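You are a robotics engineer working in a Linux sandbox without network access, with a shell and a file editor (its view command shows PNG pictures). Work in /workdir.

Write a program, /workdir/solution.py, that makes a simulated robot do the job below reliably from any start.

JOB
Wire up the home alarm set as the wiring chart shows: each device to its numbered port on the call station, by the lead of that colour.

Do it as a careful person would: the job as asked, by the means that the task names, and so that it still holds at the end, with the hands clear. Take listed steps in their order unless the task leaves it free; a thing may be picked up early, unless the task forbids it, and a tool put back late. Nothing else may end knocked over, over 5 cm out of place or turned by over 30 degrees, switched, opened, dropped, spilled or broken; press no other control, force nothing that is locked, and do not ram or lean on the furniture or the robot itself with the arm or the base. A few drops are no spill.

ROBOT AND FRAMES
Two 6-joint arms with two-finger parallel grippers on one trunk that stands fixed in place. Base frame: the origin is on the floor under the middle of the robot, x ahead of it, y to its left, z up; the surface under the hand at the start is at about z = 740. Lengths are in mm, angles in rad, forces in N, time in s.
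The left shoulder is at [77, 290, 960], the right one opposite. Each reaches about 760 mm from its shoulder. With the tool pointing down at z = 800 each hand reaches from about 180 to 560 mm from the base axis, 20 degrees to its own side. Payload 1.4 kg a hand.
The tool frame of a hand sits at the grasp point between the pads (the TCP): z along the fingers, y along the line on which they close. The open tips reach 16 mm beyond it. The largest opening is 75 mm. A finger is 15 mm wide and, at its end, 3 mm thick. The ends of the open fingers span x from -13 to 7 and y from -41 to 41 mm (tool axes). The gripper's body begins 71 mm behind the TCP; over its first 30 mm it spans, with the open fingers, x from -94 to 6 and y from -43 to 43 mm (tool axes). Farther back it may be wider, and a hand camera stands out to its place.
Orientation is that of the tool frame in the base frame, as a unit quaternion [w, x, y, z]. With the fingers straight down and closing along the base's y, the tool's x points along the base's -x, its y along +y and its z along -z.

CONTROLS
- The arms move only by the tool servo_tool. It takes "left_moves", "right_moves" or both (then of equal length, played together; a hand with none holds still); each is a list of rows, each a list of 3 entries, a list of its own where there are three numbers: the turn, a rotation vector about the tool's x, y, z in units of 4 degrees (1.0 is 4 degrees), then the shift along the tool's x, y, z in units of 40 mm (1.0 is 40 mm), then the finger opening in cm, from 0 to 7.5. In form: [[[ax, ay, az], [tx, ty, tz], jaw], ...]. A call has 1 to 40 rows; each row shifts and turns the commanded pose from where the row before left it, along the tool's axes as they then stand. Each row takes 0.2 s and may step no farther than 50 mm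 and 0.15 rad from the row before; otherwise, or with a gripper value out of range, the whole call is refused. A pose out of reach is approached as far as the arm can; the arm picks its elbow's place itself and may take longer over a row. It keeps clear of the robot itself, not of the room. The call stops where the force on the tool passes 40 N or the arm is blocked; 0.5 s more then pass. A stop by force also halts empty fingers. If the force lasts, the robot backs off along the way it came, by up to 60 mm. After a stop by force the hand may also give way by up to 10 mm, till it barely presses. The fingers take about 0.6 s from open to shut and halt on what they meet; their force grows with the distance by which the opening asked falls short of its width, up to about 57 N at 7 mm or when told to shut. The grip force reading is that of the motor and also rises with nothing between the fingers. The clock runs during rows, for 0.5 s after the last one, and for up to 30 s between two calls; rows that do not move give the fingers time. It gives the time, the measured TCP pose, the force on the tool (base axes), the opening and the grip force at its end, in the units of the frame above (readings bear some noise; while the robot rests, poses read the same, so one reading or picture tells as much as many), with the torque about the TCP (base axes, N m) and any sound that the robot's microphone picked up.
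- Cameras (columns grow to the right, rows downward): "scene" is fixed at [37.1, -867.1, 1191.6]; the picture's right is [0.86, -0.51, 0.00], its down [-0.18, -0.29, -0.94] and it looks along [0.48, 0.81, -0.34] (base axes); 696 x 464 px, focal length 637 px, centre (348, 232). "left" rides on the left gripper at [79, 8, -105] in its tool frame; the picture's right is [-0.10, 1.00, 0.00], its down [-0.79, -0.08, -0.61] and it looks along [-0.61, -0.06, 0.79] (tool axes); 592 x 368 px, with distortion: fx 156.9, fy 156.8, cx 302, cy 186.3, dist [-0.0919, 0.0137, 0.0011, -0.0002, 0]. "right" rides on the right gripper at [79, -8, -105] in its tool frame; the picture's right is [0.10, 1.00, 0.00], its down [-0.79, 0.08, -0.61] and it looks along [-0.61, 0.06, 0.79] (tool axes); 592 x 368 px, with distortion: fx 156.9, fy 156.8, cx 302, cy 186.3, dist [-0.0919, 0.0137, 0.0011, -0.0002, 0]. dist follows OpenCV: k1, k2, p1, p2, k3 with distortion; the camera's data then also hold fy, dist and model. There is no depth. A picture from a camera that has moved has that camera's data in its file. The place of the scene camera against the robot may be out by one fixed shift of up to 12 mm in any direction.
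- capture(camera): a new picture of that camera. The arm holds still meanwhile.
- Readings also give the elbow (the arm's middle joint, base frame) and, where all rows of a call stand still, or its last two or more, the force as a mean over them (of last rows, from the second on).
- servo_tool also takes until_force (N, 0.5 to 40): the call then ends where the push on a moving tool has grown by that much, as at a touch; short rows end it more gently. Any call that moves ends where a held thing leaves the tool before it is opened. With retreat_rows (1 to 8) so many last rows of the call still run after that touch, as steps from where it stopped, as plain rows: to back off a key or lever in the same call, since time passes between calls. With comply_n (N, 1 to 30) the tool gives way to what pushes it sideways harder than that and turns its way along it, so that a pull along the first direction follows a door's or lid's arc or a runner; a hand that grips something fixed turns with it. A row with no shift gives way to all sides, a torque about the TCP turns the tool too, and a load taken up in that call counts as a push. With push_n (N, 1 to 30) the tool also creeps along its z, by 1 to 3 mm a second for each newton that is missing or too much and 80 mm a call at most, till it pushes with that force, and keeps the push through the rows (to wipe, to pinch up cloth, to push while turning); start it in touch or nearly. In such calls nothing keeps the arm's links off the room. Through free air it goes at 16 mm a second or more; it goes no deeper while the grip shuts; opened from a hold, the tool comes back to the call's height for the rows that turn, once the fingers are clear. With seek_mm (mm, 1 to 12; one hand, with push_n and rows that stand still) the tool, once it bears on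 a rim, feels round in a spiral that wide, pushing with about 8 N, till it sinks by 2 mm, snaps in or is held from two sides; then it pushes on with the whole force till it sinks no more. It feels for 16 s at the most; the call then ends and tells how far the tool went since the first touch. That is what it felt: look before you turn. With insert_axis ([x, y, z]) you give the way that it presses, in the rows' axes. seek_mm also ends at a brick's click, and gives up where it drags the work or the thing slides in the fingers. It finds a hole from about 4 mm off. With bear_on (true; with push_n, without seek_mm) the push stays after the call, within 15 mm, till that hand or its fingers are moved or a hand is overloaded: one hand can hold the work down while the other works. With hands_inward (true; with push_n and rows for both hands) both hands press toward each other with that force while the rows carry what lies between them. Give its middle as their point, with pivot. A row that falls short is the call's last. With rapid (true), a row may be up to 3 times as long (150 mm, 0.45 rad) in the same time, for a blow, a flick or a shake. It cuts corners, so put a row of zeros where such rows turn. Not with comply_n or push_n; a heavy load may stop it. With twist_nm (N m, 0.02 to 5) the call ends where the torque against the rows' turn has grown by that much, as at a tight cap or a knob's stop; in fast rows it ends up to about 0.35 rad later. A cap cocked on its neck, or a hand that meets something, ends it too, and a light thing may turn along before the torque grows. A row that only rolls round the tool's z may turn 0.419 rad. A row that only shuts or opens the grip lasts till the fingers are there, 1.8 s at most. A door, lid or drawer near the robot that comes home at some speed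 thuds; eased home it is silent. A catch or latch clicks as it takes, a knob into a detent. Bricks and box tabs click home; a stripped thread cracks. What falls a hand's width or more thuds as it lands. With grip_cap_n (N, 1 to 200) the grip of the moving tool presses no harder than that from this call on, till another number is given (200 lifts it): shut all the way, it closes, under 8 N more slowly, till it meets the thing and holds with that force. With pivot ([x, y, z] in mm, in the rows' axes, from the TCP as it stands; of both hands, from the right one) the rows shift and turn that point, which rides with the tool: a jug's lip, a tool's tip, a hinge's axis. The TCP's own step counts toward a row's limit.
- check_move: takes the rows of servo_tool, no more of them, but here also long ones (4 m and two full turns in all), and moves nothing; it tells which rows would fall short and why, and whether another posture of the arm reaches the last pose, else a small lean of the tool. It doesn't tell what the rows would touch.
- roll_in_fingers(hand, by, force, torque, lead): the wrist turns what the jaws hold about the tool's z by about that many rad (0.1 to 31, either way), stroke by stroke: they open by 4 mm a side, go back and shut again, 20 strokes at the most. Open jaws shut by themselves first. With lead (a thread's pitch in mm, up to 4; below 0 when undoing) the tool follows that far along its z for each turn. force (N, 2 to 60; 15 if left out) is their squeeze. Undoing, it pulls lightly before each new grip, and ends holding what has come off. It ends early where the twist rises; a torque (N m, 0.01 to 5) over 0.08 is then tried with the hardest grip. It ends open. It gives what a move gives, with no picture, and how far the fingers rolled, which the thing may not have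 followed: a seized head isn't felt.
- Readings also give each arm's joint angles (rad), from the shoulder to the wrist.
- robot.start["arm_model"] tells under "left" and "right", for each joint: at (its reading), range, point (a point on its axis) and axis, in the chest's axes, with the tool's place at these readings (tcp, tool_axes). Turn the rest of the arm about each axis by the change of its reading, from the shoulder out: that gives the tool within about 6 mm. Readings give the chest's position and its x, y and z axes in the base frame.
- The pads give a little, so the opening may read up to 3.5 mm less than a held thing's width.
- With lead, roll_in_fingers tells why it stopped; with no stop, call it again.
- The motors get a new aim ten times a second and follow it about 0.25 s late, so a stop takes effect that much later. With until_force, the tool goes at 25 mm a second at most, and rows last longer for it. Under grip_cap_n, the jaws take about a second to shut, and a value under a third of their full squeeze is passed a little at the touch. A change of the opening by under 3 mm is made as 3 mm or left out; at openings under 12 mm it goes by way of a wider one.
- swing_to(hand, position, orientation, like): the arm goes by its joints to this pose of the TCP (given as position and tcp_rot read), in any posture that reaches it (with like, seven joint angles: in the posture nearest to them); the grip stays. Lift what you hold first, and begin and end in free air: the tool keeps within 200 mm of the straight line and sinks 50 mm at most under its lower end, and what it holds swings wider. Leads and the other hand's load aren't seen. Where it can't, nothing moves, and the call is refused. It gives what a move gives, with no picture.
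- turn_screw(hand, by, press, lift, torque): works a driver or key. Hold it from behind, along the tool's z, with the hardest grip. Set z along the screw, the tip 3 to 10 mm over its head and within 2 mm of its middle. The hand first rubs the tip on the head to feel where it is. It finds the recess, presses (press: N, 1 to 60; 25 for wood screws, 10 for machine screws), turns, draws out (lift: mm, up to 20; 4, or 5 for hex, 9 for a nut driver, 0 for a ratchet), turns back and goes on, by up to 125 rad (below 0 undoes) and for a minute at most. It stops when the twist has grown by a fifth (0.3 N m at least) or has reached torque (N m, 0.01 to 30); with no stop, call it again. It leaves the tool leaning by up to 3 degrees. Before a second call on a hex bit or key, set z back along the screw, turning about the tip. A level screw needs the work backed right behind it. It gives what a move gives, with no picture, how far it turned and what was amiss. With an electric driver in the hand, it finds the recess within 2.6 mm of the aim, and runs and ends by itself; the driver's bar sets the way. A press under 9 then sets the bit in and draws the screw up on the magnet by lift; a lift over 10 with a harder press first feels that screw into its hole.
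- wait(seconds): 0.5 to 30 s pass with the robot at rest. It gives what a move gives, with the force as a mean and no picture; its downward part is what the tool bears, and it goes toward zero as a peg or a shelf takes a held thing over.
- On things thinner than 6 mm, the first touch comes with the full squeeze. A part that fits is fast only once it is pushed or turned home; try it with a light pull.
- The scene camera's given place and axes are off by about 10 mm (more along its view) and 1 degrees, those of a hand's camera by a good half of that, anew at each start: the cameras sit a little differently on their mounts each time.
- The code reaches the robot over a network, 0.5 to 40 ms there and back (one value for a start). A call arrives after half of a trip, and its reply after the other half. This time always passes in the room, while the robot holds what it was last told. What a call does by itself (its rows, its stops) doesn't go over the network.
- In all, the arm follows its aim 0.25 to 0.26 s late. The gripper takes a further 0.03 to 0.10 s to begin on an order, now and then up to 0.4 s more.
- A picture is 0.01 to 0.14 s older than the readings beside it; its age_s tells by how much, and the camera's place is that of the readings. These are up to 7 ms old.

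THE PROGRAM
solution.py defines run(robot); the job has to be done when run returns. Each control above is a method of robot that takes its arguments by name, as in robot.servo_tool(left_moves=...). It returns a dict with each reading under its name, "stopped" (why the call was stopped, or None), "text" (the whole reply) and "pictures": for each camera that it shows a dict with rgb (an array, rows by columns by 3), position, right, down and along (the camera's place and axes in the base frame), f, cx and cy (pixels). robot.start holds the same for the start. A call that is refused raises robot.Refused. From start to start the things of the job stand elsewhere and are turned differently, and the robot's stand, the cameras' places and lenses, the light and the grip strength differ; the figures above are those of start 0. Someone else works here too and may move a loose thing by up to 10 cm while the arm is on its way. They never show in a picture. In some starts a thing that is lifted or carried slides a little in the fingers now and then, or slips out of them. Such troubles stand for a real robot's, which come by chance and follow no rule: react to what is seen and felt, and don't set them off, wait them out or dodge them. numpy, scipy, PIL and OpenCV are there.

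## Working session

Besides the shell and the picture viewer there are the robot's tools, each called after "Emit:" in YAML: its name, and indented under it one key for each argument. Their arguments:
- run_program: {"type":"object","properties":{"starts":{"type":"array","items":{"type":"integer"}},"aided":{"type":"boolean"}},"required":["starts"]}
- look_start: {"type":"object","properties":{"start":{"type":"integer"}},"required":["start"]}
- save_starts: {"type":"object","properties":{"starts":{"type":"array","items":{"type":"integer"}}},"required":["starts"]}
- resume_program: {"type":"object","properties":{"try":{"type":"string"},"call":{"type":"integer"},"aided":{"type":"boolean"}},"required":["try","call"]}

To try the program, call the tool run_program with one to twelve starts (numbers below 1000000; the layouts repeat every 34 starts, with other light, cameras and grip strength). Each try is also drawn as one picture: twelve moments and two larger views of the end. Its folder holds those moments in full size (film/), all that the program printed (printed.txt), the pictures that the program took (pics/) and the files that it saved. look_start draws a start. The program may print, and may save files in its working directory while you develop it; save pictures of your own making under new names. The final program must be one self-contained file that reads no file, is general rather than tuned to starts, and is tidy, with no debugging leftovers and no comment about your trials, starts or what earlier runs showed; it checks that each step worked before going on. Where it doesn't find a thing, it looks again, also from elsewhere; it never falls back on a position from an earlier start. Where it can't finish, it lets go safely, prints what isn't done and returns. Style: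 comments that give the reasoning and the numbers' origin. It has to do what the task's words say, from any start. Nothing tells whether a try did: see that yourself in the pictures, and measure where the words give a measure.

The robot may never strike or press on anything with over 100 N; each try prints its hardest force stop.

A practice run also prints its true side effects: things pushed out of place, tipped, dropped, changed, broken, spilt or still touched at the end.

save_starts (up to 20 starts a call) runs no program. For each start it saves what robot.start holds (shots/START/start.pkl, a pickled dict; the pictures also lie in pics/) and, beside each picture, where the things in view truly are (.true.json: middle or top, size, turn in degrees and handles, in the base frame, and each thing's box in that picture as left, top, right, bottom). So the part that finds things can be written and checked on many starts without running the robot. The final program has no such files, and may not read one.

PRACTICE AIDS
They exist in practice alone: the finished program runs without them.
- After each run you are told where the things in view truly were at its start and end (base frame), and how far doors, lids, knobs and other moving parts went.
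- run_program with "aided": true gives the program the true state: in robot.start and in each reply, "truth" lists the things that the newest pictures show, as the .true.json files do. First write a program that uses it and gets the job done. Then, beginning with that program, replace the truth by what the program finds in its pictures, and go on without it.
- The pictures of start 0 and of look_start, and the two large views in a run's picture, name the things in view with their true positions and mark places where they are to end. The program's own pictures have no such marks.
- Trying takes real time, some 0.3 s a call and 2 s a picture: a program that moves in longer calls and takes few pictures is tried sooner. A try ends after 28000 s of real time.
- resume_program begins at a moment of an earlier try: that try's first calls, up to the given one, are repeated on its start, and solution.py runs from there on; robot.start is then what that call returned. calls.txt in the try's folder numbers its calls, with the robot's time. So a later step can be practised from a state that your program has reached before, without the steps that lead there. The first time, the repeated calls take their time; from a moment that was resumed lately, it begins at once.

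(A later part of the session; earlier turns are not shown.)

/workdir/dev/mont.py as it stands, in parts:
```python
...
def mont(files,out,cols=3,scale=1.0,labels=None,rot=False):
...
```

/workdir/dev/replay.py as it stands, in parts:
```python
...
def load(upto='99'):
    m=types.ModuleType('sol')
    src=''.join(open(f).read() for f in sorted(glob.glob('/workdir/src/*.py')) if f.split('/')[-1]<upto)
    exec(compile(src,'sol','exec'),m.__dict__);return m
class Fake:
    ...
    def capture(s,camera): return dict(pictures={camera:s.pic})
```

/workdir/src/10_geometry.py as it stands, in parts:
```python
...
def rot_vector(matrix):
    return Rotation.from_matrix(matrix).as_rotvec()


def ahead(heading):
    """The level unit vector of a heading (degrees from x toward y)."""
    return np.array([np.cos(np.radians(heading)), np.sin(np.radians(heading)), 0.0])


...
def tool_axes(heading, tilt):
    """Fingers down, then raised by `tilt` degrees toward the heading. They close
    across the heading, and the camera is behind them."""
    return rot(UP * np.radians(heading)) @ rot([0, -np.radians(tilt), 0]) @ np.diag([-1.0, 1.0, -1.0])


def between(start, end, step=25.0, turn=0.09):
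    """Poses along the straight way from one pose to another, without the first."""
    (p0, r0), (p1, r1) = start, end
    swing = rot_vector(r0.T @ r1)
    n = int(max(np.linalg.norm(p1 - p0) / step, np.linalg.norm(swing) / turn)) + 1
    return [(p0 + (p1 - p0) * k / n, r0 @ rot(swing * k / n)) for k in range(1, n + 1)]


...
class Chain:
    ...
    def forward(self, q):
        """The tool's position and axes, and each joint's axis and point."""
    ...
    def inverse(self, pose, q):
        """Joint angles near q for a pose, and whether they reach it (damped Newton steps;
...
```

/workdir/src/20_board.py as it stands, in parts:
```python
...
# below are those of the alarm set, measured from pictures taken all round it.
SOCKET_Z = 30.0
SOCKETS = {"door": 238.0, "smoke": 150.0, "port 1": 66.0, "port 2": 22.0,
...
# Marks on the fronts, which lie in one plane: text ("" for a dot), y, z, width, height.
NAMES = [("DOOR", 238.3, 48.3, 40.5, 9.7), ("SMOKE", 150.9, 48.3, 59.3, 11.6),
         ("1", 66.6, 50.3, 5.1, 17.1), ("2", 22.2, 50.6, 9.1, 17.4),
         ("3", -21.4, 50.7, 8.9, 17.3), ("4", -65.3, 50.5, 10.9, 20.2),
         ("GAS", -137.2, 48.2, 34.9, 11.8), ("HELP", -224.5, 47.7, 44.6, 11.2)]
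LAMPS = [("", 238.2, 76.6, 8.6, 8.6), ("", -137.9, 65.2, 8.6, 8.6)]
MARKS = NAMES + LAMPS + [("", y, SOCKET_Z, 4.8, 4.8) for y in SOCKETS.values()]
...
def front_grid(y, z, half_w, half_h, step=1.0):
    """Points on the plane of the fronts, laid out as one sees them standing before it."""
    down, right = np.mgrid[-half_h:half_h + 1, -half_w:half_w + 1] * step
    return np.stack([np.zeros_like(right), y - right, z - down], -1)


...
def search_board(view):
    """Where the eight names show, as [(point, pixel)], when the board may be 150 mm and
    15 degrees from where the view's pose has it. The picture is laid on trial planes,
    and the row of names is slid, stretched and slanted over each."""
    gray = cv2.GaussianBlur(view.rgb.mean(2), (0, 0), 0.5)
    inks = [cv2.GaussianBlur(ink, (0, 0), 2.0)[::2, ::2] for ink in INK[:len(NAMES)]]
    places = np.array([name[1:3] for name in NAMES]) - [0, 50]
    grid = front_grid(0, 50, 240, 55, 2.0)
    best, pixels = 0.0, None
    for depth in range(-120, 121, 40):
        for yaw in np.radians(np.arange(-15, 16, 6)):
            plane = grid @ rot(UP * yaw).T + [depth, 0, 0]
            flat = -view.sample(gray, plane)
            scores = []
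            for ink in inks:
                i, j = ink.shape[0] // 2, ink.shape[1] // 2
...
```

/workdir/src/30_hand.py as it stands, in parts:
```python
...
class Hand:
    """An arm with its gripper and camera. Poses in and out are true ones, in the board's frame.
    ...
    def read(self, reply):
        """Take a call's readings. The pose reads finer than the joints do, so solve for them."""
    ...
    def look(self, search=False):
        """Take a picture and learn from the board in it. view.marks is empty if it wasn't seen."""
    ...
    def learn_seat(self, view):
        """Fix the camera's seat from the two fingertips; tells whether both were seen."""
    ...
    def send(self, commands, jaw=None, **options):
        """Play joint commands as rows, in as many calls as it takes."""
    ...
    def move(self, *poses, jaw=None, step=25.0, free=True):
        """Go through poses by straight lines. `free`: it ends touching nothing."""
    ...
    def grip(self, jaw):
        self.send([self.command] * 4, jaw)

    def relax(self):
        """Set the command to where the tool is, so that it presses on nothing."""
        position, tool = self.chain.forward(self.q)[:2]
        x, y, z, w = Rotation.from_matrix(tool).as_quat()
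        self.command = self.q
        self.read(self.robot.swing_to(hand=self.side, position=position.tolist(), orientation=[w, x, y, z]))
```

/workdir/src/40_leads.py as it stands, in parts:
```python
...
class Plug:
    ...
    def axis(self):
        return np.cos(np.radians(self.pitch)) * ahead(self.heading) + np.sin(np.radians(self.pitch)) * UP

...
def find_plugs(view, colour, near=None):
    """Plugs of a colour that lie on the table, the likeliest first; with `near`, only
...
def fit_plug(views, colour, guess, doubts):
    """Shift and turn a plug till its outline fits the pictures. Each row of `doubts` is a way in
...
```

```bash
cd /workdir; cat dev/replay.py dev/t_plug.py dev/t_track.py dev/mont.py; cat solution.py
```

```text
import sys,glob,pickle,types,time
import numpy as np
np.set_printoptions(suppress=True,linewidth=200,precision=2)
def load(upto='99'):
    m=types.ModuleType('sol')
    src=''.join(open(f).read() for f in sorted(glob.glob('/workdir/src/*.py')) if f.split('/')[-1]<upto)
    exec(compile(src,'sol','exec'),m.__dict__);return m
class Fake:
    def __init__(s,start): s.start=start
    def capture(s,camera): return dict(pictures={camera:s.pic})
import sys;sys.path.insert(0,'dev')
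from replay import *
S=load()
for n in (0,6,13):
    D=pickle.load(open(f'runs/006_start{n}/log.pkl','rb'));rb=Fake(D['start'])
    for h in('left','right'):
        H=S.Hand(rb,h);found=False;col='red' if h=='left' else 'yellow';O=[];t=time.time()
        for e in D['log']:
            if e['kind']!='pic' or e['h']!=h:continue
            H.read(e['r']);rb.pic=e['pic'];v=H.look(not found);found|=bool(v.marks)
            if len(v.marks)<8:continue
            O+=[(v,p) for p in S.find_plugs(v,col)]
        B=S.rot(S.UP*H.state[3]);print(n,h,time.time()-t)
        T={tuple(t['centre']):t for e in D['log'] if e['kind']=='pic' for t in e['truth'] if t['name']==col+' plug'}
        used=set()
        for c,t in T.items():
            cb=(np.array(c)-H.state[:3])@B;cb[2]=6
            L=[(v,p) for v,p in O if np.linalg.norm(p.middle-cb)<25];used|={id(p) for v,p in L}
            if not L: print('   none');continue
            A=np.array([np.r_[p.middle[:2],p.heading,p.score] for v,p in L]);f=S.fit_plug([v for v,p in L],col,L[0][1],np.diag([4,4,4,10,0]))
            print('  ',len(L),'true',cb[:2],t['yaw']+90,'mean',A.mean(0),'sd',A.std(0),'min',A[:,3].min().round(2),'joint',f.middle,round(f.heading,1))
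        print('   other',[(p.middle.round(),round(p.score,2)) for v,p in O if id(p) not in used])
import sys;sys.path.insert(0,'dev')
from replay import *
S=load()
for n in (0,6,13):
    D=pickle.load(open(f'runs/006_start{n}/log.pkl','rb'));rb=Fake(D['start'])
    for h in('left','right'):
        H=S.Hand(rb,h);found=False;o=[];E=[]
        for e in D['log']:
            if e['kind']!='pic' or e['h']!=h:continue
            H.read(e['r']);rb.pic=e['pic'];p0=H.pose;t=time.time();v=H.look(not found);p1=H.pose
            if found and v.marks:E.append(np.r_[p1[0]-p0[0],np.degrees(S.rot_vector(p1[1]@p0[1].T))])
            o.append(f'{len(v.marks)}'+('' if found else f'({time.time()-t:.1f}s)'));found|=bool(v.marks)
        print(n,h,*o);print('   ',H.state[:3],np.degrees(H.state[3:13]),H.state[13:16],np.degrees(H.state[16:19]),'pred rms',np.sqrt(np.mean(np.array(E[4:])**2,0)),round(time.time()-t,2))
import sys,cv2,numpy as np
def mont(files,out,cols=3,scale=1.0,labels=None,rot=False):
    ims=[]
    for i,f in enumerate(files):
        im=cv2.imread(f) if isinstance(f,str) else f.copy()
        if rot: im=im[::-1,::-1].copy()
        if scale!=1: im=cv2.resize(im,None,fx=scale,fy=scale,interpolation=cv2.INTER_AREA if scale<1 else cv2.INTER_CUBIC)
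        if labels: cv2.putText(im,str(labels[i]),(4,16),0,0.55,(0,255,255),2)
        ims.append(im)
    h=max(i.shape[0] for i in ims);w=max(i.shape[1] for i in ims)
    rows=(len(ims)+cols-1)//cols
    M=np.zeros((rows*h,cols*w,3),np.uint8)
    for i,im in enumerate(ims):
        M[i//cols*h:i//cols*h+im.shape[0],i%cols*w:i%cols*w+im.shape[1]]=im
    cv2.imwrite(out,M)
import numpy as np, cv2, pickle, time
from scipy.spatial.transform import Rotation as Rot
np.set_printoptions(suppress=True,linewidth=200,precision=3)
def RQ(q): return Rot.from_quat([q[1],q[2],q[3],q[0]]).as_matrix()
def rv(v): return cv2.Rodrigues(np.asarray(v,float))[0]
def logR(R): return Rot.from_matrix(R).as_rotvec()
DOWN=np.diag([-1.,1,-1])
def ori(head,tilt):
    return Rot.from_euler('z',head,degrees=True).as_matrix()@Rot.from_euler('y',-tilt,degrees=True).as_matrix()@DOWN
J6=[0,1,3,4,5,6]
class Kin:
    def __init__(s,start,h):
        m=start['arm_model'][h];C=np.array(start['chest axes']).T;c=np.array(start['chest position'])
        s.at=np.array(m['at'])[J6];s.rng=np.array(m['range'])[J6]
        s.pt=np.array(m['point'])[J6]@C.T+c;s.ax=np.array(m['axis'])[J6]@C.T;s.ax/=np.linalg.norm(s.ax,axis=1)[:,None]
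        s.p0=C@np.array(m['tcp'])+c;s.R0=Rot.from_matrix(C@np.array(m['tool_axes']).T).as_matrix()
    def fk(s,q,jac=False):
        R=np.eye(3);t=np.zeros(3);A=[];P=[]
        for i in range(6):
            A.append(R@s.ax[i]);P.append(R@s.pt[i]+t)
            r=rv(s.ax[i]*(q[i]-s.at[i]));t=R@(s.pt[i]-r@s.pt[i])+t;R=R@r
        p=R@s.p0+t;Rt=R@s.R0
        if jac:
            A=np.array(A);P=np.array(P)
            return p,Rt,np.vstack([np.cross(A,p-P).T,A.T]),A,P
        return p,Rt
    def ik(s,p,R,q):
        q=np.array(q,float)
        for _ in range(60):
            a,B,J,_,_=s.fk(q,True);e=np.r_[p-a,200*logR(R@B.T)];J[3:]*=200
            d=np.linalg.solve(J.T@J+25*np.eye(6),J.T@e);q+=d*min(1,0.4/max(abs(d).max(),1e-9))
            if abs(e).max()<1e-3:break
        return q
def mkrows(p0,R0,poses,jaw):
    out=[]
    for p,R in poses:
        out.append([list(np.degrees(logR(R0.T@R))/4),list(R0.T@(p-p0)/40),jaw/10]);p0,R0=p,R
    return out
def line(p0,R0,p1,R1,step=30,n=None):
    r=logR(R0.T@R1)
    if n is None: n=max(1,int(np.ceil(max(np.linalg.norm(p1-p0)/step,np.linalg.norm(r)/0.12))))
    return [(p0+(p1-p0)*(i+1)/n,R0@rv(r*(i+1)/n)) for i in range(n)]
class Rig:
    def __init__(s,robot):
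        s.robot=robot;st=robot.start;s.r=st
        s.cmd={h:(np.array(st[h+'_position']),RQ(st[h+'_tcp_rot'])) for h in ['left','right']}
        s.kin={h:Kin(st,h) for h in s.cmd};s.log=[];s.jaw={h:75 for h in s.cmd}
    def q(s,h): return np.array(s.r[h+'_joint angles'])[J6]
    def pose(s,h): return np.array(s.r[h+'_position']),RQ(s.r[h+'_tcp_rot'])
    def play(s,h,poses,jaw=None,tag='',**kw):
        if jaw is not None: s.jaw[h]=jaw
        s.r=s.robot.servo_tool(**{h+'_moves':mkrows(*s.cmd[h],poses,s.jaw[h])},**kw)
        s.cmd[h]=poses[-1];s.log.append(dict(kind='move',h=h,cmd=s.cmd[h],r=s.r,tag=tag))
        if s.r['stopped']: print('stopped',tag,s.r['stopped'])
        return s.r
    def go(s,h,p,R,jaw=None,tag='',hold=0,**kw):
        L=line(*s.cmd[h],np.array(p,float),R)
        return s.play(h,L+L[-1:]*hold,jaw,tag,**kw)
    def cap(s,h,tag=''):
        c=s.robot.capture(camera=h);s.log.append(dict(kind='pic',h=h,pic=c['pictures'][h],r=s.r,truth=c.get('truth'),tag=tag,cmd=s.cmd.get(h)));return c
    def save(s): pickle.dump(dict(start=s.robot.start,log=s.log),open('log.pkl','wb'))
def run(robot):
    g=Rig(robot)
    try: main(g,robot)
    finally: g.save()
def main(g,robot):
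    def lag(h,t=''):
        k=g.kin[h];q=g.q(h);p,R=g.pose(h)
        print(t,'t',g.r['time'],'pos',p,'lag',np.round(1000*(k.ik(*g.cmd[h],q)-k.ik(p,R,q))),'cmd-pos',np.round(g.cmd[h][0]-p,1),'F',g.r[h+'_force'],g.r['stopped'])
    def centre(h):
        k=g.kin[h];q0=k.ik(*g.cmd[h],g.q(h));D=np.array([6,20,22,25,20,20])/1000;o=[]
        for a in (3,-3):
            g.go(h,*k.fk(q0+a*D),hold=2);o.append(k.ik(*g.cmd[h],g.q(h))-k.ik(*g.pose(h),g.q(h)))
        print('   centre',np.round(500*(o[0]+o[1])),'half',np.round(500*(o[0]-o[1])))
    g.go('left',[330,-20,880],ori(0,0),0,hold=2);
    g.go('right',[345,-90,900],ori(90,35),75,hold=2);g.cap('right');g.cap('scene')
    g.go('left',[330,-20,880],ori(0,0),12,hold=3);g.cap('right')
    g.go('right',[300,-300,950],ori(0,20),75)
    h='left'
    for jaw in (75,50,30,20,12,0):
        g.go(h,[380,100,860],ori(0,0),jaw,hold=3);g.cap(h);print(jaw,g.r['left_grip_width'],g.r['left_finger_force'])
    g.go(h,[380,100,790],ori(0,35),30,hold=2);lag(h,'above');centre(h)
    g.go(h,[380,100,780],ori(0,35),30,hold=2);lag(h,'above')
    for z in range(770,735,-4):
        g.go(h,[380,100,z],ori(0,35),hold=1);lag(h,f'z{z}')
    g.cap(h)
    g.go(h,[380,100,800],ori(0,35),hold=2);lag(h,'up');centre(h)
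    g.go(h,[380,100,780],ori(0,35),hold=2)
    g.play(h,line(*g.cmd[h],np.array([380,100,730.]),ori(0,35),n=12),until_force=6);lag(h,'until');print(g.r['text'])
    g.cmd[h]=g.pose(h)
    g.go(h,[380,100,800],ori(0,35),hold=2);lag(h,'up');centre(h)
    p=np.array([380,100,800.]);R=ori(0,35);q=Rot.from_matrix(R).as_quat()
    g.r=robot.swing_to(hand=h,position=list(p),orientation=[q[3],q[0],q[1],q[2]]);g.cmd[h]=(p,R);lag(h,'swing');print(g.r['text']);centre(h)
    g.go(h,[380,100,775],ori(0,35),hold=2)
    g.play(h,[g.cmd[h]]*15,push_n=10,insert_axis=list(g.cmd[h][1].T@[0,0,-1]));lag(h,'push');print(g.r['text'])
    g.cmd[h]=g.pose(h)
    g.go(h,[380,100,800],ori(0,35),hold=2);lag(h,'up');centre(h)
    print(robot.check_move(left_moves=mkrows(*g.cmd[h],[(np.array([900,100,800.]),ori(0,35))],30)))
```

View /workdir/start0/pics/000_scene.png

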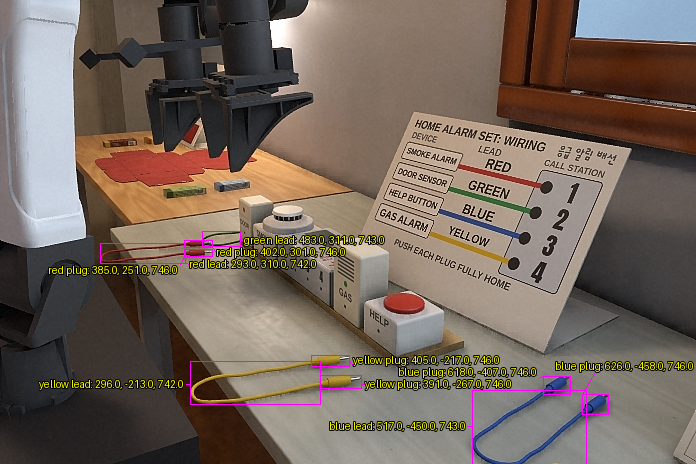

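```bash
cd /workdir; python - <<'E'
import re
s=open('src/20_board.py').read()
s=s.replace('SOCKET_Z = 30.0','SOCKET_Z = 35.0')
s=s.replace('''NAMES = [("DOOR", 238.3, 48.3, 40.5, 9.7), ("SMOKE", 150.9, 48.3, 59.3, 11.6),
         ("1", 66.6, 50.3, 5.1, 17.1), ("2", 22.2, 50.6, 9.1, 17.4),
         ("3", -21.4, 50.7, 8.9, 17.3), ("4", -65.3, 50.5, 10.9, 20.2),
         ("GAS", -137.2, 48.2, 34.9, 11.8), ("HELP", -224.5, 47.7, 44.6, 11.2)]
LAMPS = [("", 238.2, 76.6, 8.6, 8.6), ("", -137.9, 65.2, 8.6, 8.6)]''','''NAMES = [("DOOR", 238.3, 53.3, 40.5, 9.7), ("SMOKE", 150.9, 53.3, 59.3, 11.6),
         ("1", 66.6, 55.3, 5.1, 17.1), ("2", 22.2, 55.6, 9.1, 17.4),
         ("3", -21.4, 55.7, 8.9, 17.3), ("4", -65.3, 55.5, 10.9, 20.2),
         ("GAS", -137.2, 53.2, 34.9, 11.8), ("HELP", -224.5, 52.7, 44.6, 11.2)]
LAMPS = [("", 238.2, 81.6, 8.6, 8.6), ("", -137.9, 70.2, 8.6, 8.6)]''')
s=s.replace('- [0, 50]','- [0, 55]').replace('front_grid(0, 50, 240','front_grid(0, 55, 240')
open('src/20_board.py','w').write(s)
E
python dev/t_plug.py; python dev/t_track.py
```

```text
0 left 6.1153645515441895
   21 true [-81.03 300.1 ] -19.0 mean [-74.7  301.1  -19.43   0.85] sd [2.01 1.03 2.4  0.16] min 0.49 joint [-74.68 301.7    5.5 ] -18.8
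   24 true [-97.44 249.91] -19.0 mean [-91.24 252.98 -18.25   0.88] sd [0.48 1.22 0.58 0.09] min 0.75 joint [-91.65 252.11   6.15] -18.6
   other [(array([ 165., -304.,    6.]), np.float32(0.57)), (array([ 165., -301.,    6.]), np.float32(0.52))]
0 right 5.293884038925171
   17 true [ -80.36 -214.39] -15.0 mean [ -71.18 -215.86  -15.9     0.84] sd [0.75 1.77 1.02 0.13] min 0.45 joint [ -70.83 -215.6     5.42] -15.5
   17 true [ -94.31 -264.41] -15.0 mean [ -85.08 -265.52  -15.91    0.86] sd [0.83 1.97 1.2  0.12] min 0.5 joint [ -84.52 -265.62    5.13] -15.7
   other [(array([  23., -557.,    6.]), np.float32(0.5))]
6 left 6.22165060043335
   17 true [-70.82 339.05] -8.0 mean [-69.24 346.65  -7.66   0.81] sd [1.38 2.01 1.99 0.2 ] min 0.4 joint [-67.84 347.33   4.71] -8.0
   25 true [-77.74 288.04] -8.0 mean [-75.93 295.5   -7.8    0.88] sd [0.97 1.24 2.35 0.14] min 0.47 joint [-75.66 295.46   5.59] -7.6
   other []
6 right 5.29736065864563
   20 true [-122.31 -248.48] -1.0 mean [-116.22 -249.71   -2.02    0.83] sd [1.39 3.04 2.01 0.15] min 0.52 joint [-116.45 -248.74    5.13] -1.0
   15 true [-123.47 -300.47] -1.0 mean [-117.4  -300.48   -1.58    0.85] sd [1.11 1.93 1.26 0.15] min 0.44 joint [-117.2  -300.53    5.41] -1.2
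   other [(array([   8., -539.,    6.]), np.float32(0.55)), (array([   8., -537.,    6.]), np.float32(0.46))]
13 left 4.642149448394775
   11 true [-103.71  355.06] 36.0 mean [-96.48 361.24  35.33   0.79] sd [1.18 1.55 0.63 0.18] min 0.41 joint [-95.22 361.98   5.53] 35.3
   14 true [-73.77 313.02] 36.0 mean [-65.61 319.28  35.36   0.86] sd [0.95 1.01 0.6  0.11] min 0.71 joint [-65.44 319.52   6.24] 35.6
   other []
13 right 6.109562158584595
   19 true [ -61.52 -323.88] -1.0 mean [ -61.52 -316.82   -2.11    0.79] sd [1.64 1.81 1.31 0.14] min 0.54 joint [ -61.26 -316.65    5.39] -1.8
   21 true [ -63.02 -374.87] -1.0 mean [ -63.83 -367.17    6.26    0.77] sd [ 2.06  1.81 37.21  0.13] min 0.52 joint [ -63.48 -366.94    5.78] -1.6
   other [(array([  -0., -536.,    6.]), np.float32(0.57)), (array([   7., -530.,    6.]), np.float32(0.53)), (array([  -1., -533.,    6.]), np.float32(0.58)), (array([  -1., -533.,    6.]), np.float32(0.53)), (array([  -1., -535.,    6.]), np.float32(0.47)), (array([   7., -529.,    6.]), np.float32(0.43)), (array([   1., -530.,    6.]), np.float32(0.55)), (array([   3., -538.,    6.]), np.float32(0.44)), (array([   3., -536.,    6.]), np.float32(0.41)), (array([   3., -536.,    6.]), np.float32(0.4))]
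0 left 16(0.9s) 12 11 10 14 18 7 14 12 14 12 16 17 12 15 13 18 16 13 8 13 15
    [479.53  -0.03 744.92] [-0.67 -0.08 -0.75  0.18 -1.28 -0.93 -2.57  0.33 -0.12  0.06] [-0.4  -2.37  3.12] [-0.22 -0.77  0.23] pred rms [0.8  1.66 0.96 0.21 0.16 0.18] 0.12
0 right 13(0.9s) 14 15 0 15 14 6 7 12 17 11 11 16 4 18 12 9 13 5 14 18 15
    [485.59  -2.69 743.15] [-0.06  0.1  -0.58  0.71 -3.    1.49  2.83  0.22  0.11  0.13] [-6.31  4.12 -3.7 ] [ 0.33 -0.98  0.13] pred rms [0.92 1.82 0.86 0.26 0.18 0.25] 0.11
6 left 14(0.8s) 17 18 8 16 16 9 8 17 14 13 15 17 12 16 18 17 17 18 6 9 8
    [478.29   6.84 741.86] [-0.09  0.22 -0.49  0.2  -0.49  2.3  -3.37  0.18 -0.19 -0.06] [ 5.45  1.75 -7.87] [-0.2  -0.52  0.12] pred rms [0.93 0.88 0.61 0.19 0.14 0.22] 0.1
6 right 17(0.9s) 12 6 14 12 17 10 7 18 17 17 6 14 17 15 11 17 18 9 8 9 9
    [481.56  -0.15 739.46] [ 0.17  0.06 -0.35  0.37 -1.58  0.33 -0.21  0.3  -0.1   0.19] [ 1.66  4.03 -7.83] [-0.06 -0.69 -0.13] pred rms [1.31 1.05 0.74 0.3  0.21 0.2 ] 0.09
13 left 14(0.9s) 5 8 14 15 12 12 13 18 13 12 13 9 7 16 9 13 11 11 8 13 14
    [535.16  58.07 741.83] [ 0.07 -0.02 -0.55 -0.27 -1.49  2.48 -0.87  0.25 -0.11  0.11] [4.3  6.08 4.77] [ 0.17 -0.46 -0.03] pred rms [1.13 0.67 1.03 0.15 0.21 0.19] 0.11
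13 right 16(0.8s) 12 14 6 11 5 8 16 9 13 11 18 6 12 4 15 8 12 14 16 8 9
    [524.28  56.48 743.53] [ 0.57  0.42 -0.67  0.03 -0.17 -0.14  2.06  0.11 -0.02  0.01] [11.11 -1.26 -5.63] [ 0.05 -0.45  0.23] pred rms [0.71 1.1  0.55 0.19 0.1  0.18] 0.08
```

```bash
cd /workdir; df -h . | tail -1; ls runs/007_start13 runs/007_start13/pics; cat runs/007_start13/calls.txt | head; python - <<'E'
import sys;sys.path.insert(0,'dev')
from replay import *
S=load()
st=pickle.load(open('shots/0/start.pkl','rb'))
H=S.Hand(Fake(st),'left');C=H.chain
print(C.low,C.high);print(C.points);print(C.axes);print(C.tcp)
def ok(p,h,t):
    q=H.q
    last=C.forward(q)[:2]
    for pose in S.between(last,(np.array(p,float),S.tool_axes(h,t)),60,0.3): q,r=C.inverse(pose,q)
    return r,q
for t in (35,45):
  print('tilt',t)
  for x in (330,400,457,507,600,650,700,750):
    print(x,' '.join(('%4d'%y if ok((x,y,770),0,t)[0] else '   .') for y in range(-200,601,50)))
for p in ((457,-73,785),(507,-73,785),(457,100,785),(507,340,785),(365,150,756),(400,400,756)):
    print(p,ok(p,0,45))
E
```

```text
/dev/vda        252G  1.9G   80G   3% /
runs/007_start13:
calls.txt
film
film.png
log.pkl
pics
printed.txt
solution.py

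runs/007_start13/pics:
000_left.json
000_left.png
000_right.json
000_right.png
000_scene.json
000_scene.png
004_right.json
004_right.png
005_scene.json
005_scene.png
007_right.json
007_right.png
011_left.json
011_left.png
013_left.json
013_left.png
015_left.json
015_left.png
017_left.json
017_left.png
020_left.json
020_left.png
022_left.json
022_left.png
039_left.json
039_left.png
1 2.4 s servo_tool
2 5.7 s servo_tool
3 5.7 s capture
4 5.7 s capture
5 7.2 s servo_tool
6 7.2 s capture
7 10.6 s servo_tool
8 12.7 s servo_tool
9 12.7 s capture
10 14.2 s servo_tool
[-2.58 -1.54  0.03 -1.54  0.03 -2.06] [3.02 2.06 3.05 1.54 3.11 2.06]
[[  60.1  300.   918.9]
 [  77.4  289.9  959.8]
 [ 131.3  258.5 1216.3]
 [ 348.8  131.7 1231.1]
 [ 383.4  111.5 1157.4]
 [ 349.3  130.8 1121.8]]
[[ 0.    0.   -1.  ]
 [ 0.5   0.86  0.  ]
 [ 0.5   0.86  0.  ]
 [ 0.5   0.86  0.  ]
 [ 0.86 -0.5   0.01]
 [ 0.    0.02  1.  ]]
[305.1 129.2 990.9]
tilt 35
330 -200 -150 -100  -50    0   50  100  150  200  250  300  350  400  450  500  550  600
400    . -150 -100  -50    0   50  100  150  200  250  300  350  400  450  500  550  600
457    . -150 -100  -50    0   50  100  150  200  250  300  350  400  450  500  550  600
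507    .    . -100  -50    0   50  100  150  200  250  300  350  400  450  500  550  600
600    .    .    .    .    0   50  100  150  200  250  300  350  400  450  500  550  600
650    .    .    .    .    .    .  100  150  200  250  300  350  400  450  500    .    .
700    .    .    .    .    .    .    .    .    .    .    .    .    .    .    .    .    .
750    .    .    .    .    .    .    .    .    .    .    .    .    .    .    .    .    .
tilt 45
330 -200 -150 -100  -50    0   50  100  150  200  250  300  350  400  450  500  550  600
400 -200 -150 -100  -50    0   50  100  150  200  250  300  350  400  450  500  550  600
457    . -150 -100  -50    0   50  100  150  200  250  300  350  400  450  500  550  600
507    .    . -100  -50    0   50  100  150  200  250  300  350  400  450  500  550  600
600    .    .    .  -50    0   50  100  150  200  250  300  350  400  450  500  550  600
650    .    .    .    .    .   50  100  150  200  250  300  350  400  450  500  550    .
700    .    .    .    .    .    .    .  150  200  250  300  350  400  450    .    .    .
750    .    .    .    .    .    .    .    .    .    .    .    .    .    .    .    .    .
(457, -73, 785) (np.True_, array([0.88, 0.9 , 1.43, 0.23, 2.15, 0.7 ]))
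(507, -73, 785) (np.True_, array([0.8 , 1.03, 1.2 , 0.31, 2.1 , 0.63]))
(457, 100, 785) (np.True_, array([ 0.57,  0.56,  2.13, -0.24,  1.96,  0.43]))
(507, 340, 785) (np.True_, array([-0.11,  0.54,  2.18, -0.37,  1.49, -0.08]))
(365, 150, 756) (np.True_, array([ 0.6 ,  0.44,  2.6 , -0.58,  1.98,  0.45]))
(400, 400, 756) (np.True_, array([-0.38,  0.46,  2.58, -0.65,  1.31, -0.27]))
```

```bash
cd /workdir; cat > dev/harness.py <<'E'


# ------------------------------------------------------------------ DEV harness
import pickle, time, traceback
np.set_printoptions(suppress=True, linewidth=200, precision=1)
LOG = []
def dbg(*a):
    print(f"[{len(LOG)}]", *[round(float(x), 2) if isinstance(x, (float, np.floating)) else x for x in a])

class Proxy:
    def __init__(s, robot):
        s.robot, s.start, s.Refused = robot, robot.start, robot.Refused
    def __getattr__(s, name):
        def call(**kw):
            e = dict(name=name, kw=kw); LOG.append(e)
            try:
                r = getattr(s.robot, name)(**kw)
            except s.Refused as x:
                e['refused'] = str(x); raise
            e['r'] = {k: v for k, v in r.items() if k != 'pictures'}
            e['r']['pictures'] = {c: {k: v for k, v in p.items() if k != 'rgb'} for c, p in (r.get('pictures') or {}).items()}
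            if r.get('stopped') or 'heard' in r.get('text', '') or 'click' in r.get('text', '') or 'thud' in r.get('text', ''):
                dbg('  !', name, r.get('stopped'), '|', r['text'].split('\ntime')[0][:300].replace('\n', ' '))
            return r
        return call

_run = run
def run(robot):
    t = time.process_time()
    try:
        _run(Proxy(robot))
    except Exception:
        traceback.print_exc(); print(traceback.format_exc())
    finally:
        print('calls', len(LOG), 'cpu', round(time.process_time() - t))
        pickle.dump(dict(start=robot.start, log=LOG, extra=globals().get('EXTRA')), open('log.pkl', 'wb'))
E
cat > build.py <<'E'
import sys,glob
mode=sys.argv[1] if len(sys.argv)>1 else 'dev'
files=sorted(glob.glob('/workdir/src/*.py'))
src=''.join(open(f).read() for f in files)
if mode=='final':
    src=''.join(l for l in src.splitlines(True) if not l.lstrip().startswith('dbg(') and not l.rstrip().endswith('# DEV'))
else:
    for f in sys.argv[2:]: src+='\n\n'+open(f).read()
    src+=open('/workdir/dev/harness.py').read()
compile(src,'solution.py','exec')
open('/workdir/solution.py','w').write(src)
print(len(src.splitlines()),'lines')
E
mkdir -p exp; cat > exp/e1.py <<'E'
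def P(x,y,z,h,t): return np.array([x,y,z],float),tool_axes(h,t)
def calibrate(hand):
    s=hand.sign
    hand.move(P(-140,s*70,125,0,40),jaw=40)
    v=hand.look(True);dbg('search',len(v.marks),hand.state[:3])
    for p in (P(-130,s*190,110,-s*25,35),P(-100,s*50,90,s*15,45),P(-110,s*150,150,0,10),P(-170,s*100,90,-s*10,5)):
        hand.move(p);a=hand.pose;v=hand.look();dbg('cal',len(v.marks),hand.pose[0]-a[0],'err',hand.pose[0]-p[0],np.degrees(rot_vector(hand.pose[1]@p[1].T)))
    a=hand.pose;dbg('seat',hand.learn_seat(v),hand.pose[0]-a[0],hand.state[13:16])
def perr(hand,p): return hand.pose[0]-p[0],np.degrees(rot_vector(hand.pose[1]@p[1].T))
def run(robot):
    global EXTRA
    L,R=Hand(robot,'left'),Hand(robot,'right');EXTRA={}
    R.move(P(-210,-380,230,0,10))
    calibrate(L);hand=L;T=45
    hand.move(P(-110,260,110,-10,5),jaw=75);v=hand.look()
    plugs=find_plugs(v,'red');dbg([(p.middle,round(p.heading),round(p.score,2)) for p in plugs])
    plug=min(plugs[:2],key=lambda p:p.middle[1])
    def grasp(plug,z):
        p=plug.at(-13);p[2]=z;return p,tool_axes(plug.heading,T)
    hand.move(grasp(plug,55),jaw=30);w=hand.look()
    plug2=fit_plug([v,w],'red',plug,np.diag([4,4,0,10,0]));dbg(plug2.middle,plug2.heading,len(w.marks),*perr(hand,grasp(plug,55)))
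    plug=plug2
    hand.move(grasp(plug,28),step=10);dbg(*perr(hand,grasp(plug,28)),hand.force)
    hand.move(grasp(plug,15),step=4,free=False);w=hand.look();dbg(*perr(hand,grasp(plug,15)),hand.force,len(w.marks))
    hand.grip(0);dbg('width',hand.width,hand.reply['left_finger_force'],*perr(hand,grasp(plug,15)))
    w=hand.look()
    hand.move(grasp(plug,50),step=10)
    def held(hand,view,rel):
        p,Rt=hand.pose;ax=Rt@rel[1]
        g=Plug(p+Rt@rel[0],np.degrees(np.arctan2(ax[1],ax[0])),np.degrees(np.arcsin(ax[2])))
        f=fit_plug([view],'red',g,[[*(3*g.axis),0,0],[*(2*ahead(g.heading+90)),0,0],[0,0,2,0,0],[0,0,0,1,0],[0,0,0,0,3]])
        return f,((f.middle-p)@Rt,f.axis@Rt)
    rel0=(np.array([13,0,6-16.3])@tool_axes(0,T),np.array([1,0,0.])@tool_axes(0,T))
    w=hand.look();f,rel=held(hand,w,rel0);dbg('held',rel[0]@tool_axes(0,T).T,np.degrees(rel[1]@tool_axes(0,T).T),hand.width)
    def at(gap,y): 
        Rt=tool_axes(0,T);return np.array([-28-gap,y,SOCKET_Z])-Rt@rel[0],Rt
    y=SOCKETS['smoke']
    hand.move(at(30,y));w=hand.look();f,rel=held(hand,w,rel0);dbg('held',rel[0]@tool_axes(0,T).T,np.degrees(rel[1]@tool_axes(0,T).T),hand.width,len(w.marks),'tip',f.at(28),f.heading,f.pitch)
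    for gap in (12,6):
        hand.move(at(gap,y),step=6);w=hand.look();f,rel=held(hand,w,rel0);dbg('held',rel[0]@tool_axes(0,T).T,np.degrees(rel[1]@tool_axes(0,T).T),hand.width,len(w.marks),'tip',f.at(28),f.heading,f.pitch)
    hand.move(at(0,y),step=3,free=False);dbg('tip',hand.pose[0]+hand.pose[1]@(rel[0]+28*rel[1]),hand.force)
    hand.send([hand.command]*10,push_n=22,seek_mm=5,insert_axis=(np.array([1,0,0.])@hand.pose[1]).tolist())
    dbg(hand.reply['text']);dbg('tip',hand.pose[0]+hand.pose[1]@(rel[0]+28*rel[1]),hand.force)
    w=hand.look();f,rel=held(hand,w,rel0);dbg('held',rel[0]@tool_axes(0,T).T,np.degrees(rel[1]@tool_axes(0,T).T),hand.width,len(w.marks),'tip',f.at(28),f.heading,f.pitch)
    hand.relax();dbg('relaxed tip',hand.pose[0]+hand.pose[1]@(rel[0]+28*rel[1]),hand.force)
    hand.grip(28);w=hand.look()
    p,Rt=hand.pose
    hand.move((p+[-15,0,40],Rt),step=10);hand.look()
    hand.move(P(-70,y,130,0,0),jaw=75);hand.look()
    hand.move(P(-110,260,130,-10,5),jaw=75);hand.look()
    robot.capture(camera='scene')
E
python build.py dev exp/e1.py
```

```text
680 lines
```

Emit:
run_program:
  starts: [0]
  aided: true

```text
start 0: the program ran to its end; ended at 61 s after 41 calls; force stops 0; side effects: none; picture: runs/008_start0/film.png
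truly, at the start (base frame, mm): green lead middle [483.0, 311.0, 743.0]; green plug middle [567.0, 359.0, 746.0], turned -57.0 degrees; red lead middle [293.0, 310.0, 742.0]; red plug middle [402.0, 301.0, 746.0], turned -109.0 degrees; red plug middle [385.0, 251.0, 746.0], turned -109.0 degrees; yellow lead middle [296.0, -213.0, 742.0]; yellow plug middle [405.0, -217.0, 746.0], turned -105.0 degrees; yellow plug middle [391.0, -267.0, 746.0], turned -105.0 degrees; blue lead middle [517.0, -450.0, 743.0]; blue plug middle [618.0, -407.0, 746.0], turned -81.0 degrees; blue plug middle [626.0, -458.0, 746.0], turned -81.0 degrees
truly, at the end (base frame, mm): green lead middle [483.0, 311.0, 743.0]; green plug middle [595.0, 315.0, 746.0], turned -57.0 degrees; red lead middle [330.0, 195.0, 743.0]; red plug middle [402.0, 294.0, 746.0], turned -56.0 degrees; red plug middle [450.0, 154.0, 746.0], turned -94.0 degrees; yellow lead middle [296.0, -213.0, 742.0]; yellow plug middle [405.0, -217.0, 746.0], turned -105.0 degrees; yellow plug middle [391.0, -267.0, 746.0], turned -105.0 degrees; blue lead middle [517.0, -450.0, 743.0]; blue plug middle [618.0, -407.0, 746.0], turned -81.0 degrees; blue plug middle [626.0, -458.0, 746.0], turned -81.0 degrees; medicine cup middle [370.0, -540.0, 760.0], turned -90.0 degrees; mist baffle middle [475.0, -530.0, 754.0], turned -90.0 degrees; air filter middle [395.0, -640.0, 754.0], turned -90.0 degrees
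[3] search 18 [482.5  10.8 740.8]
[5] cal 9 [-7.  -1.1  2.4] err [-6.9 -1.4  1.5] [-0.4 -1.   0.2]
[7] cal 17 [0.9 4.  0.8] err [-1.8  5.6 -0.6] [ 0.3  0.1 -0.2]
[9] cal 18 [ 2.3 -2.1  3.2] err [ 1.2 -1.4  3.4] [-0.2 -0.1  0.1]
[11] cal 9 [-0.   1.8 -3.1] err [-0.8  3.1 -5.1] [0.3 0.8 0.2]
[11] seat True [ 0.7 -0.1  3.2] [ 1.1 -3.9  5.9]
[13] [(array([-75.1, 301.3,   6. ]), -20, np.float32(0.9)), (array([-91.8, 252.5,   6. ]), -18, np.float32(0.87))]
[15] [-91.5 252.2   6. ] -18.31 9 [-7.1  0.2 -3.6] [ 0.4  1.2 -0.2]
[16] [ 0.2  0.6 -0.2] [ 0.2  0.3 -0.2] [-2.5 -1.4  3. ]
[18] [-2.   0.1  4.2] [ 0.1 -0.8 -0.1] [-7.4  2.6 14.4] 8
[19] width 10.5 56.4 [-0.6 -2.5  3.6] [-0.8 -1.3 -0.3]
[22] held [ 37.4  -1.3 -16.3] [57.3 -1.   1.4] 10.5
[24] held [ 33.3  -1.3 -10. ] [51.6 -3.1 24.8] 10.5 16 tip [-37.8 147.7  52.7] -3.83 25.81
[26] held [27.1 -1.6 -6.2] [42.4 -3.9 38.3] 10.5 17 tip [-29.8 146.8  53.9] -6.27 41.06
[28] held [26.2 -1.1 -6.5] [43.6 -2.4 37.1] 10.5 17 tip [-13.1 148.4  51.9] -3.37 40.5
[29] tip [ -7.6 147.   52. ] [-5.   1.8  1.8]
[30] time: 52.4
left_position: [442.0, 156.5, 760.7]
left_tcp_rot: [0.245, 0.022, 0.969, 0.03]
left_force: [-8.7, -3.4, 8.3]
left_mean force: [-11.08, 1.41, 3.04]
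left_ft_torque: [0.04, 0.02, 0.1]
left_grip_width: 10.5
left_finger_force: 56.9
left_joint angles: [0.424, 0.602, 0.0, 2.023, 0.075, 1.813, 0.325]
left_elbow: [214.0, 229.9, 1177.8]
right_position: [298.9, -379.3, 964.0]
right_tcp_rot: [0.083, -0.001, 0.997, 0.005]
right_force: [-0.6, 1.4, 0.6]
right_mean force: [-0.06, 0.64, 1.13]
right_ft_torque: [-0.03, 0.08, -0.03]
right_grip_width: 75.0
right_finger_force: 0.1
right_joint angles: [-0.307, -0.059, 0.0, 1.93, 1.115, 1.511, -0.305]
right_elbow: [64.0, -300.9, 1224.1]
left joints allow a turn about the tool's z of: [2.443, -1.745]
the left tool went since the first touch: [3.5, -0.5, -0.9]
chest position: [-0.3, -0.0, 959.8]
chest axes: [[1.0, 0.0, 0.0005], [0.0, 1.0, 0.0001], [-0.0005, -0.0001, 1.0]]
[30] tip [ 15.6 148.1  23.4] [-8.7 -3.4  8.3]
[31] held [ 63.8  -1.5 -23.2] [51.8  0.7 24.4] 10.5 17 tip [ 47.2 148.1 -10.5] -4.28 9.31
[32] relaxed tip [ 44.4 147.4 -11.6] [-3.2 -1.   3.8]
calls 41 cpu 4
```

```bash
cd /workdir; cat > dev/m.py <<'E'
import sys,glob;sys.path.insert(0,'dev')
from mont import *
# m.py run out cols scale crop(0/1) calls...
run=glob.glob(f'runs/{sys.argv[1]}*')[0];cols=int(sys.argv[2]);crop=sys.argv[3]
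fs=[glob.glob(f'{run}/pics/{int(c):03d}_*.png')[0] for c in sys.argv[4:]]
ims=[]
for f in fs:
    im=cv2.imread(f)
    if 'scene' not in f:
        im=im[::-1,::-1]
        if crop=='c': im=cv2.resize(im[110:260,190:390],None,fx=3,fy=3,interpolation=cv2.INTER_CUBIC)
    ims.append(np.ascontiguousarray(im))
mont(ims,'view/m.png',cols,1.0,sys.argv[4:])
E
python dev/m.py 008 3 c 15 18 20 22 24 26 28 31 34
```

```text
Traceback (most recent call last):
  File "/workdir/dev/m.py", line 5, in <module>
    fs=[glob.glob(f'{run}/pics/{int(c):03d}_*.png')[0] for c in sys.argv[4:]]
        ~~~~~~~~~~~~~~~~~~~~~~~~~~~~~~~~~~~~~~~~~~~^^^
IndexError: list index out of range
```

View /workdir/view/m.png

```text
The path /workdir/view/m.png does not exist. Please provide a valid path.
```

```bash
cd /workdir; ls runs/008_start0/pics/*.png | xargs -n1 basename | tr '\n' ' '; cat runs/008_start0/calls.txt | tr '\n' ';'; python dev/m.py 008 3 c 15 18 20 22 24 26 28 31 35
```

```text
000_left.png 000_right.png 000_scene.png 004_left.png 006_left.png 009_left.png 011_left.png 013_left.png 016_left.png 018_left.png 022_left.png 024_left.png 026_left.png 029_left.png 031_left.png 033_left.png 037_left.png 040_left.png 042_left.png 045_left.png 047_left.png 048_scene.png 1 2.8 s servo_tool;2 5.1 s servo_tool;3 5.1 s capture;4 7.9 s servo_tool;5 7.9 s capture;6 10.4 s servo_tool;7 10.5 s capture;8 12.9 s servo_tool;9 12.9 s capture;10 14.8 s servo_tool;11 14.8 s capture;12 17.0 s servo_tool;13 17.0 s capture;14 19.6 s servo_tool;15 19.6 s capture;16 21.1 s servo_tool;17 22.6 s servo_tool;18 22.6 s capture;19 24.2 s servo_tool;20 24.2 s capture;21 25.9 s servo_tool;22 25.9 s capture;23 27.7 s servo_tool;24 27.7 s capture;25 29.4 s servo_tool;26 29.4 s capture;27 30.9 s servo_tool;28 30.9 s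 capture;29 32.5 s servo_tool;30 52.4 s servo_tool;31 52.4 s capture;32 53.4 s swing_to;33 54.9 s servo_tool;34 54.9 s capture;35 56.7 s servo_tool;36 56.7 s capture;37 58.8 s servo_tool;38 58.8 s capture;39 60.6 s servo_tool;40 60.6 s capture;41 60.8 s capture;Traceback (most recent call last):
  File "/workdir/dev/m.py", line 5, in <module>
    fs=[glob.glob(f'{run}/pics/{int(c):03d}_*.png')[0] for c in sys.argv[4:]]
        ~~~~~~~~~~~~~~~~~~~~~~~~~~~~~~~~~~~~~~~~~~~^^^
IndexError: list index out of range
```

```bash
cd /workdir; cat > dev/m.py <<'E'
import sys,glob,os;sys.path.insert(0,'/workdir/dev')
from mont import *
def picfiles(run):
    calls=[int(l.split()[0]) for l in open(run+'/calls.txt') if l.split()[-1]=='capture']
    fs=[f for f in sorted(glob.glob(run+'/pics/*.png'),key=lambda f:int(os.path.basename(f).split('_')[0])) if not os.path.basename(f).startswith('000')]
    return dict(zip(calls[len(calls)-len(fs):],fs))
if __name__=='__main__':
    # m.py run cols crop(c/f) calls...
    run=glob.glob(f'/workdir/runs/{sys.argv[1]}*')[0];cols=int(sys.argv[2]);crop=sys.argv[3];P=picfiles(run)
    cs=[]
    for a in sys.argv[4:]:
        if '-' in a: lo,hi=map(int,a.split('-'));cs+=[c for c in P if lo<=c<=hi]
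        else: cs.append(int(a))
    ims=[]
    for c in cs:
        f=P[c];im=cv2.imread(f)
        if 'scene' not in f:
            im=im[::-1,::-1]
            if crop=='c': im=cv2.resize(im[120:250,200:380],None,fx=2.5,fy=2.5,interpolation=cv2.INTER_CUBIC)
        if crop=='h': im=cv2.resize(im,None,fx=0.66,fy=0.66,interpolation=cv2.INTER_AREA)
        ims.append(np.ascontiguousarray(im))
    mont(ims,'/workdir/view/m.png',cols,1.0,cs)
E
python dev/m.py 008 3 c 15-34
```

```text
(no output)
```

View /workdir/view/m.png

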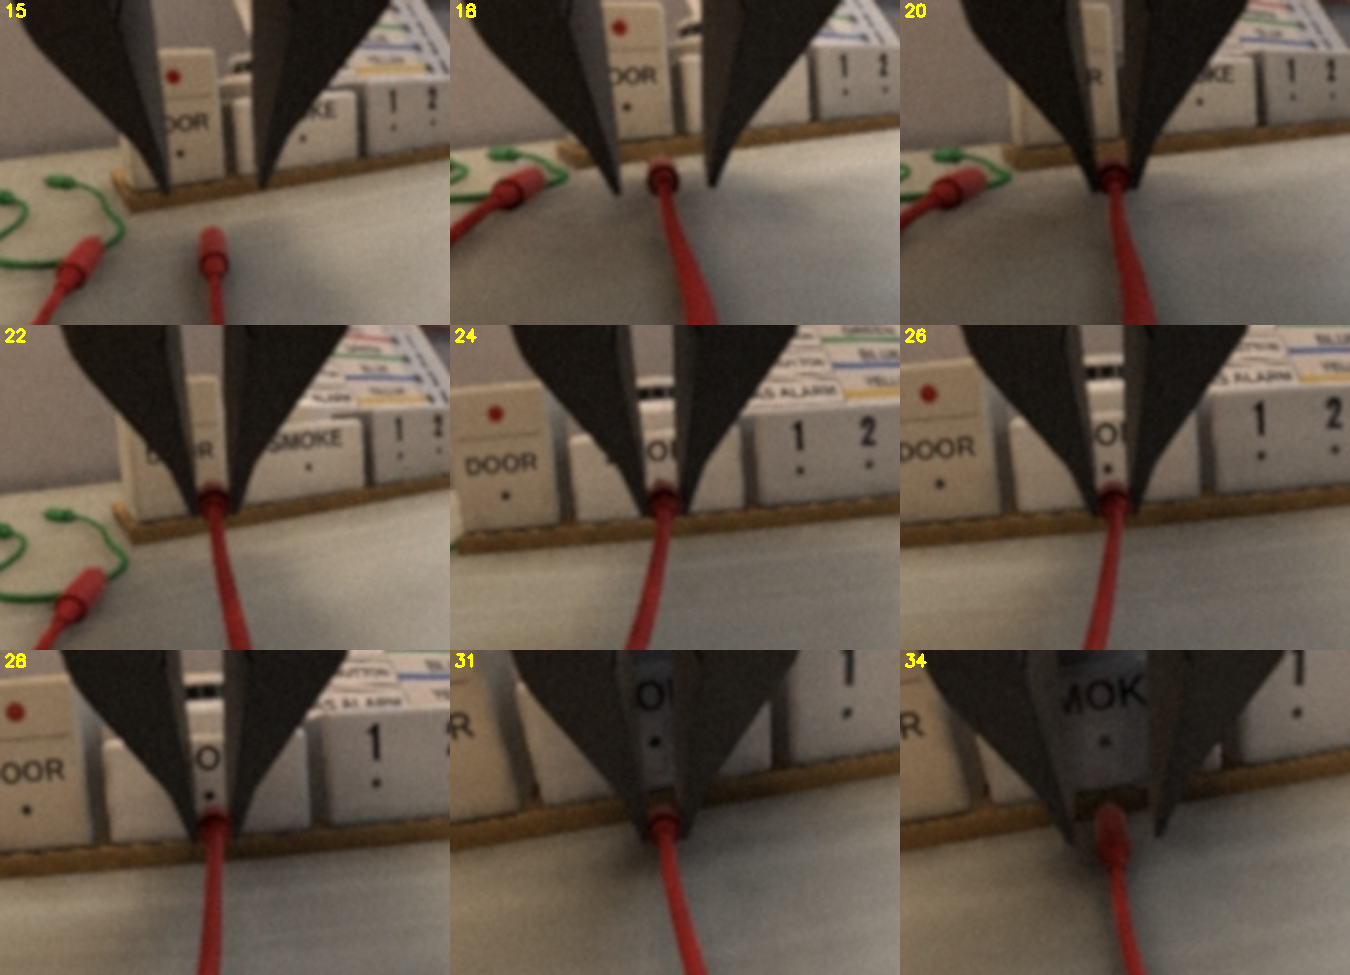

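```bash
cd /workdir; python - <<'E'
import sys;sys.path.insert(0,'dev')
from m import *
P=picfiles('runs/008_start0');ims=[]
for c in (15,18,20,24,28,31):
    im=cv2.imread(P[c])[::-1,::-1]
    y0=205 if c==15 else 170
    ims.append(cv2.resize(np.clip(im[y0:y0+45,260:310]*1.8,0,255).astype(np.uint8),None,fx=9,fy=9,interpolation=cv2.INTER_CUBIC))
mont(ims,'view/m.png',3)
E
```

```text
(no output)
```

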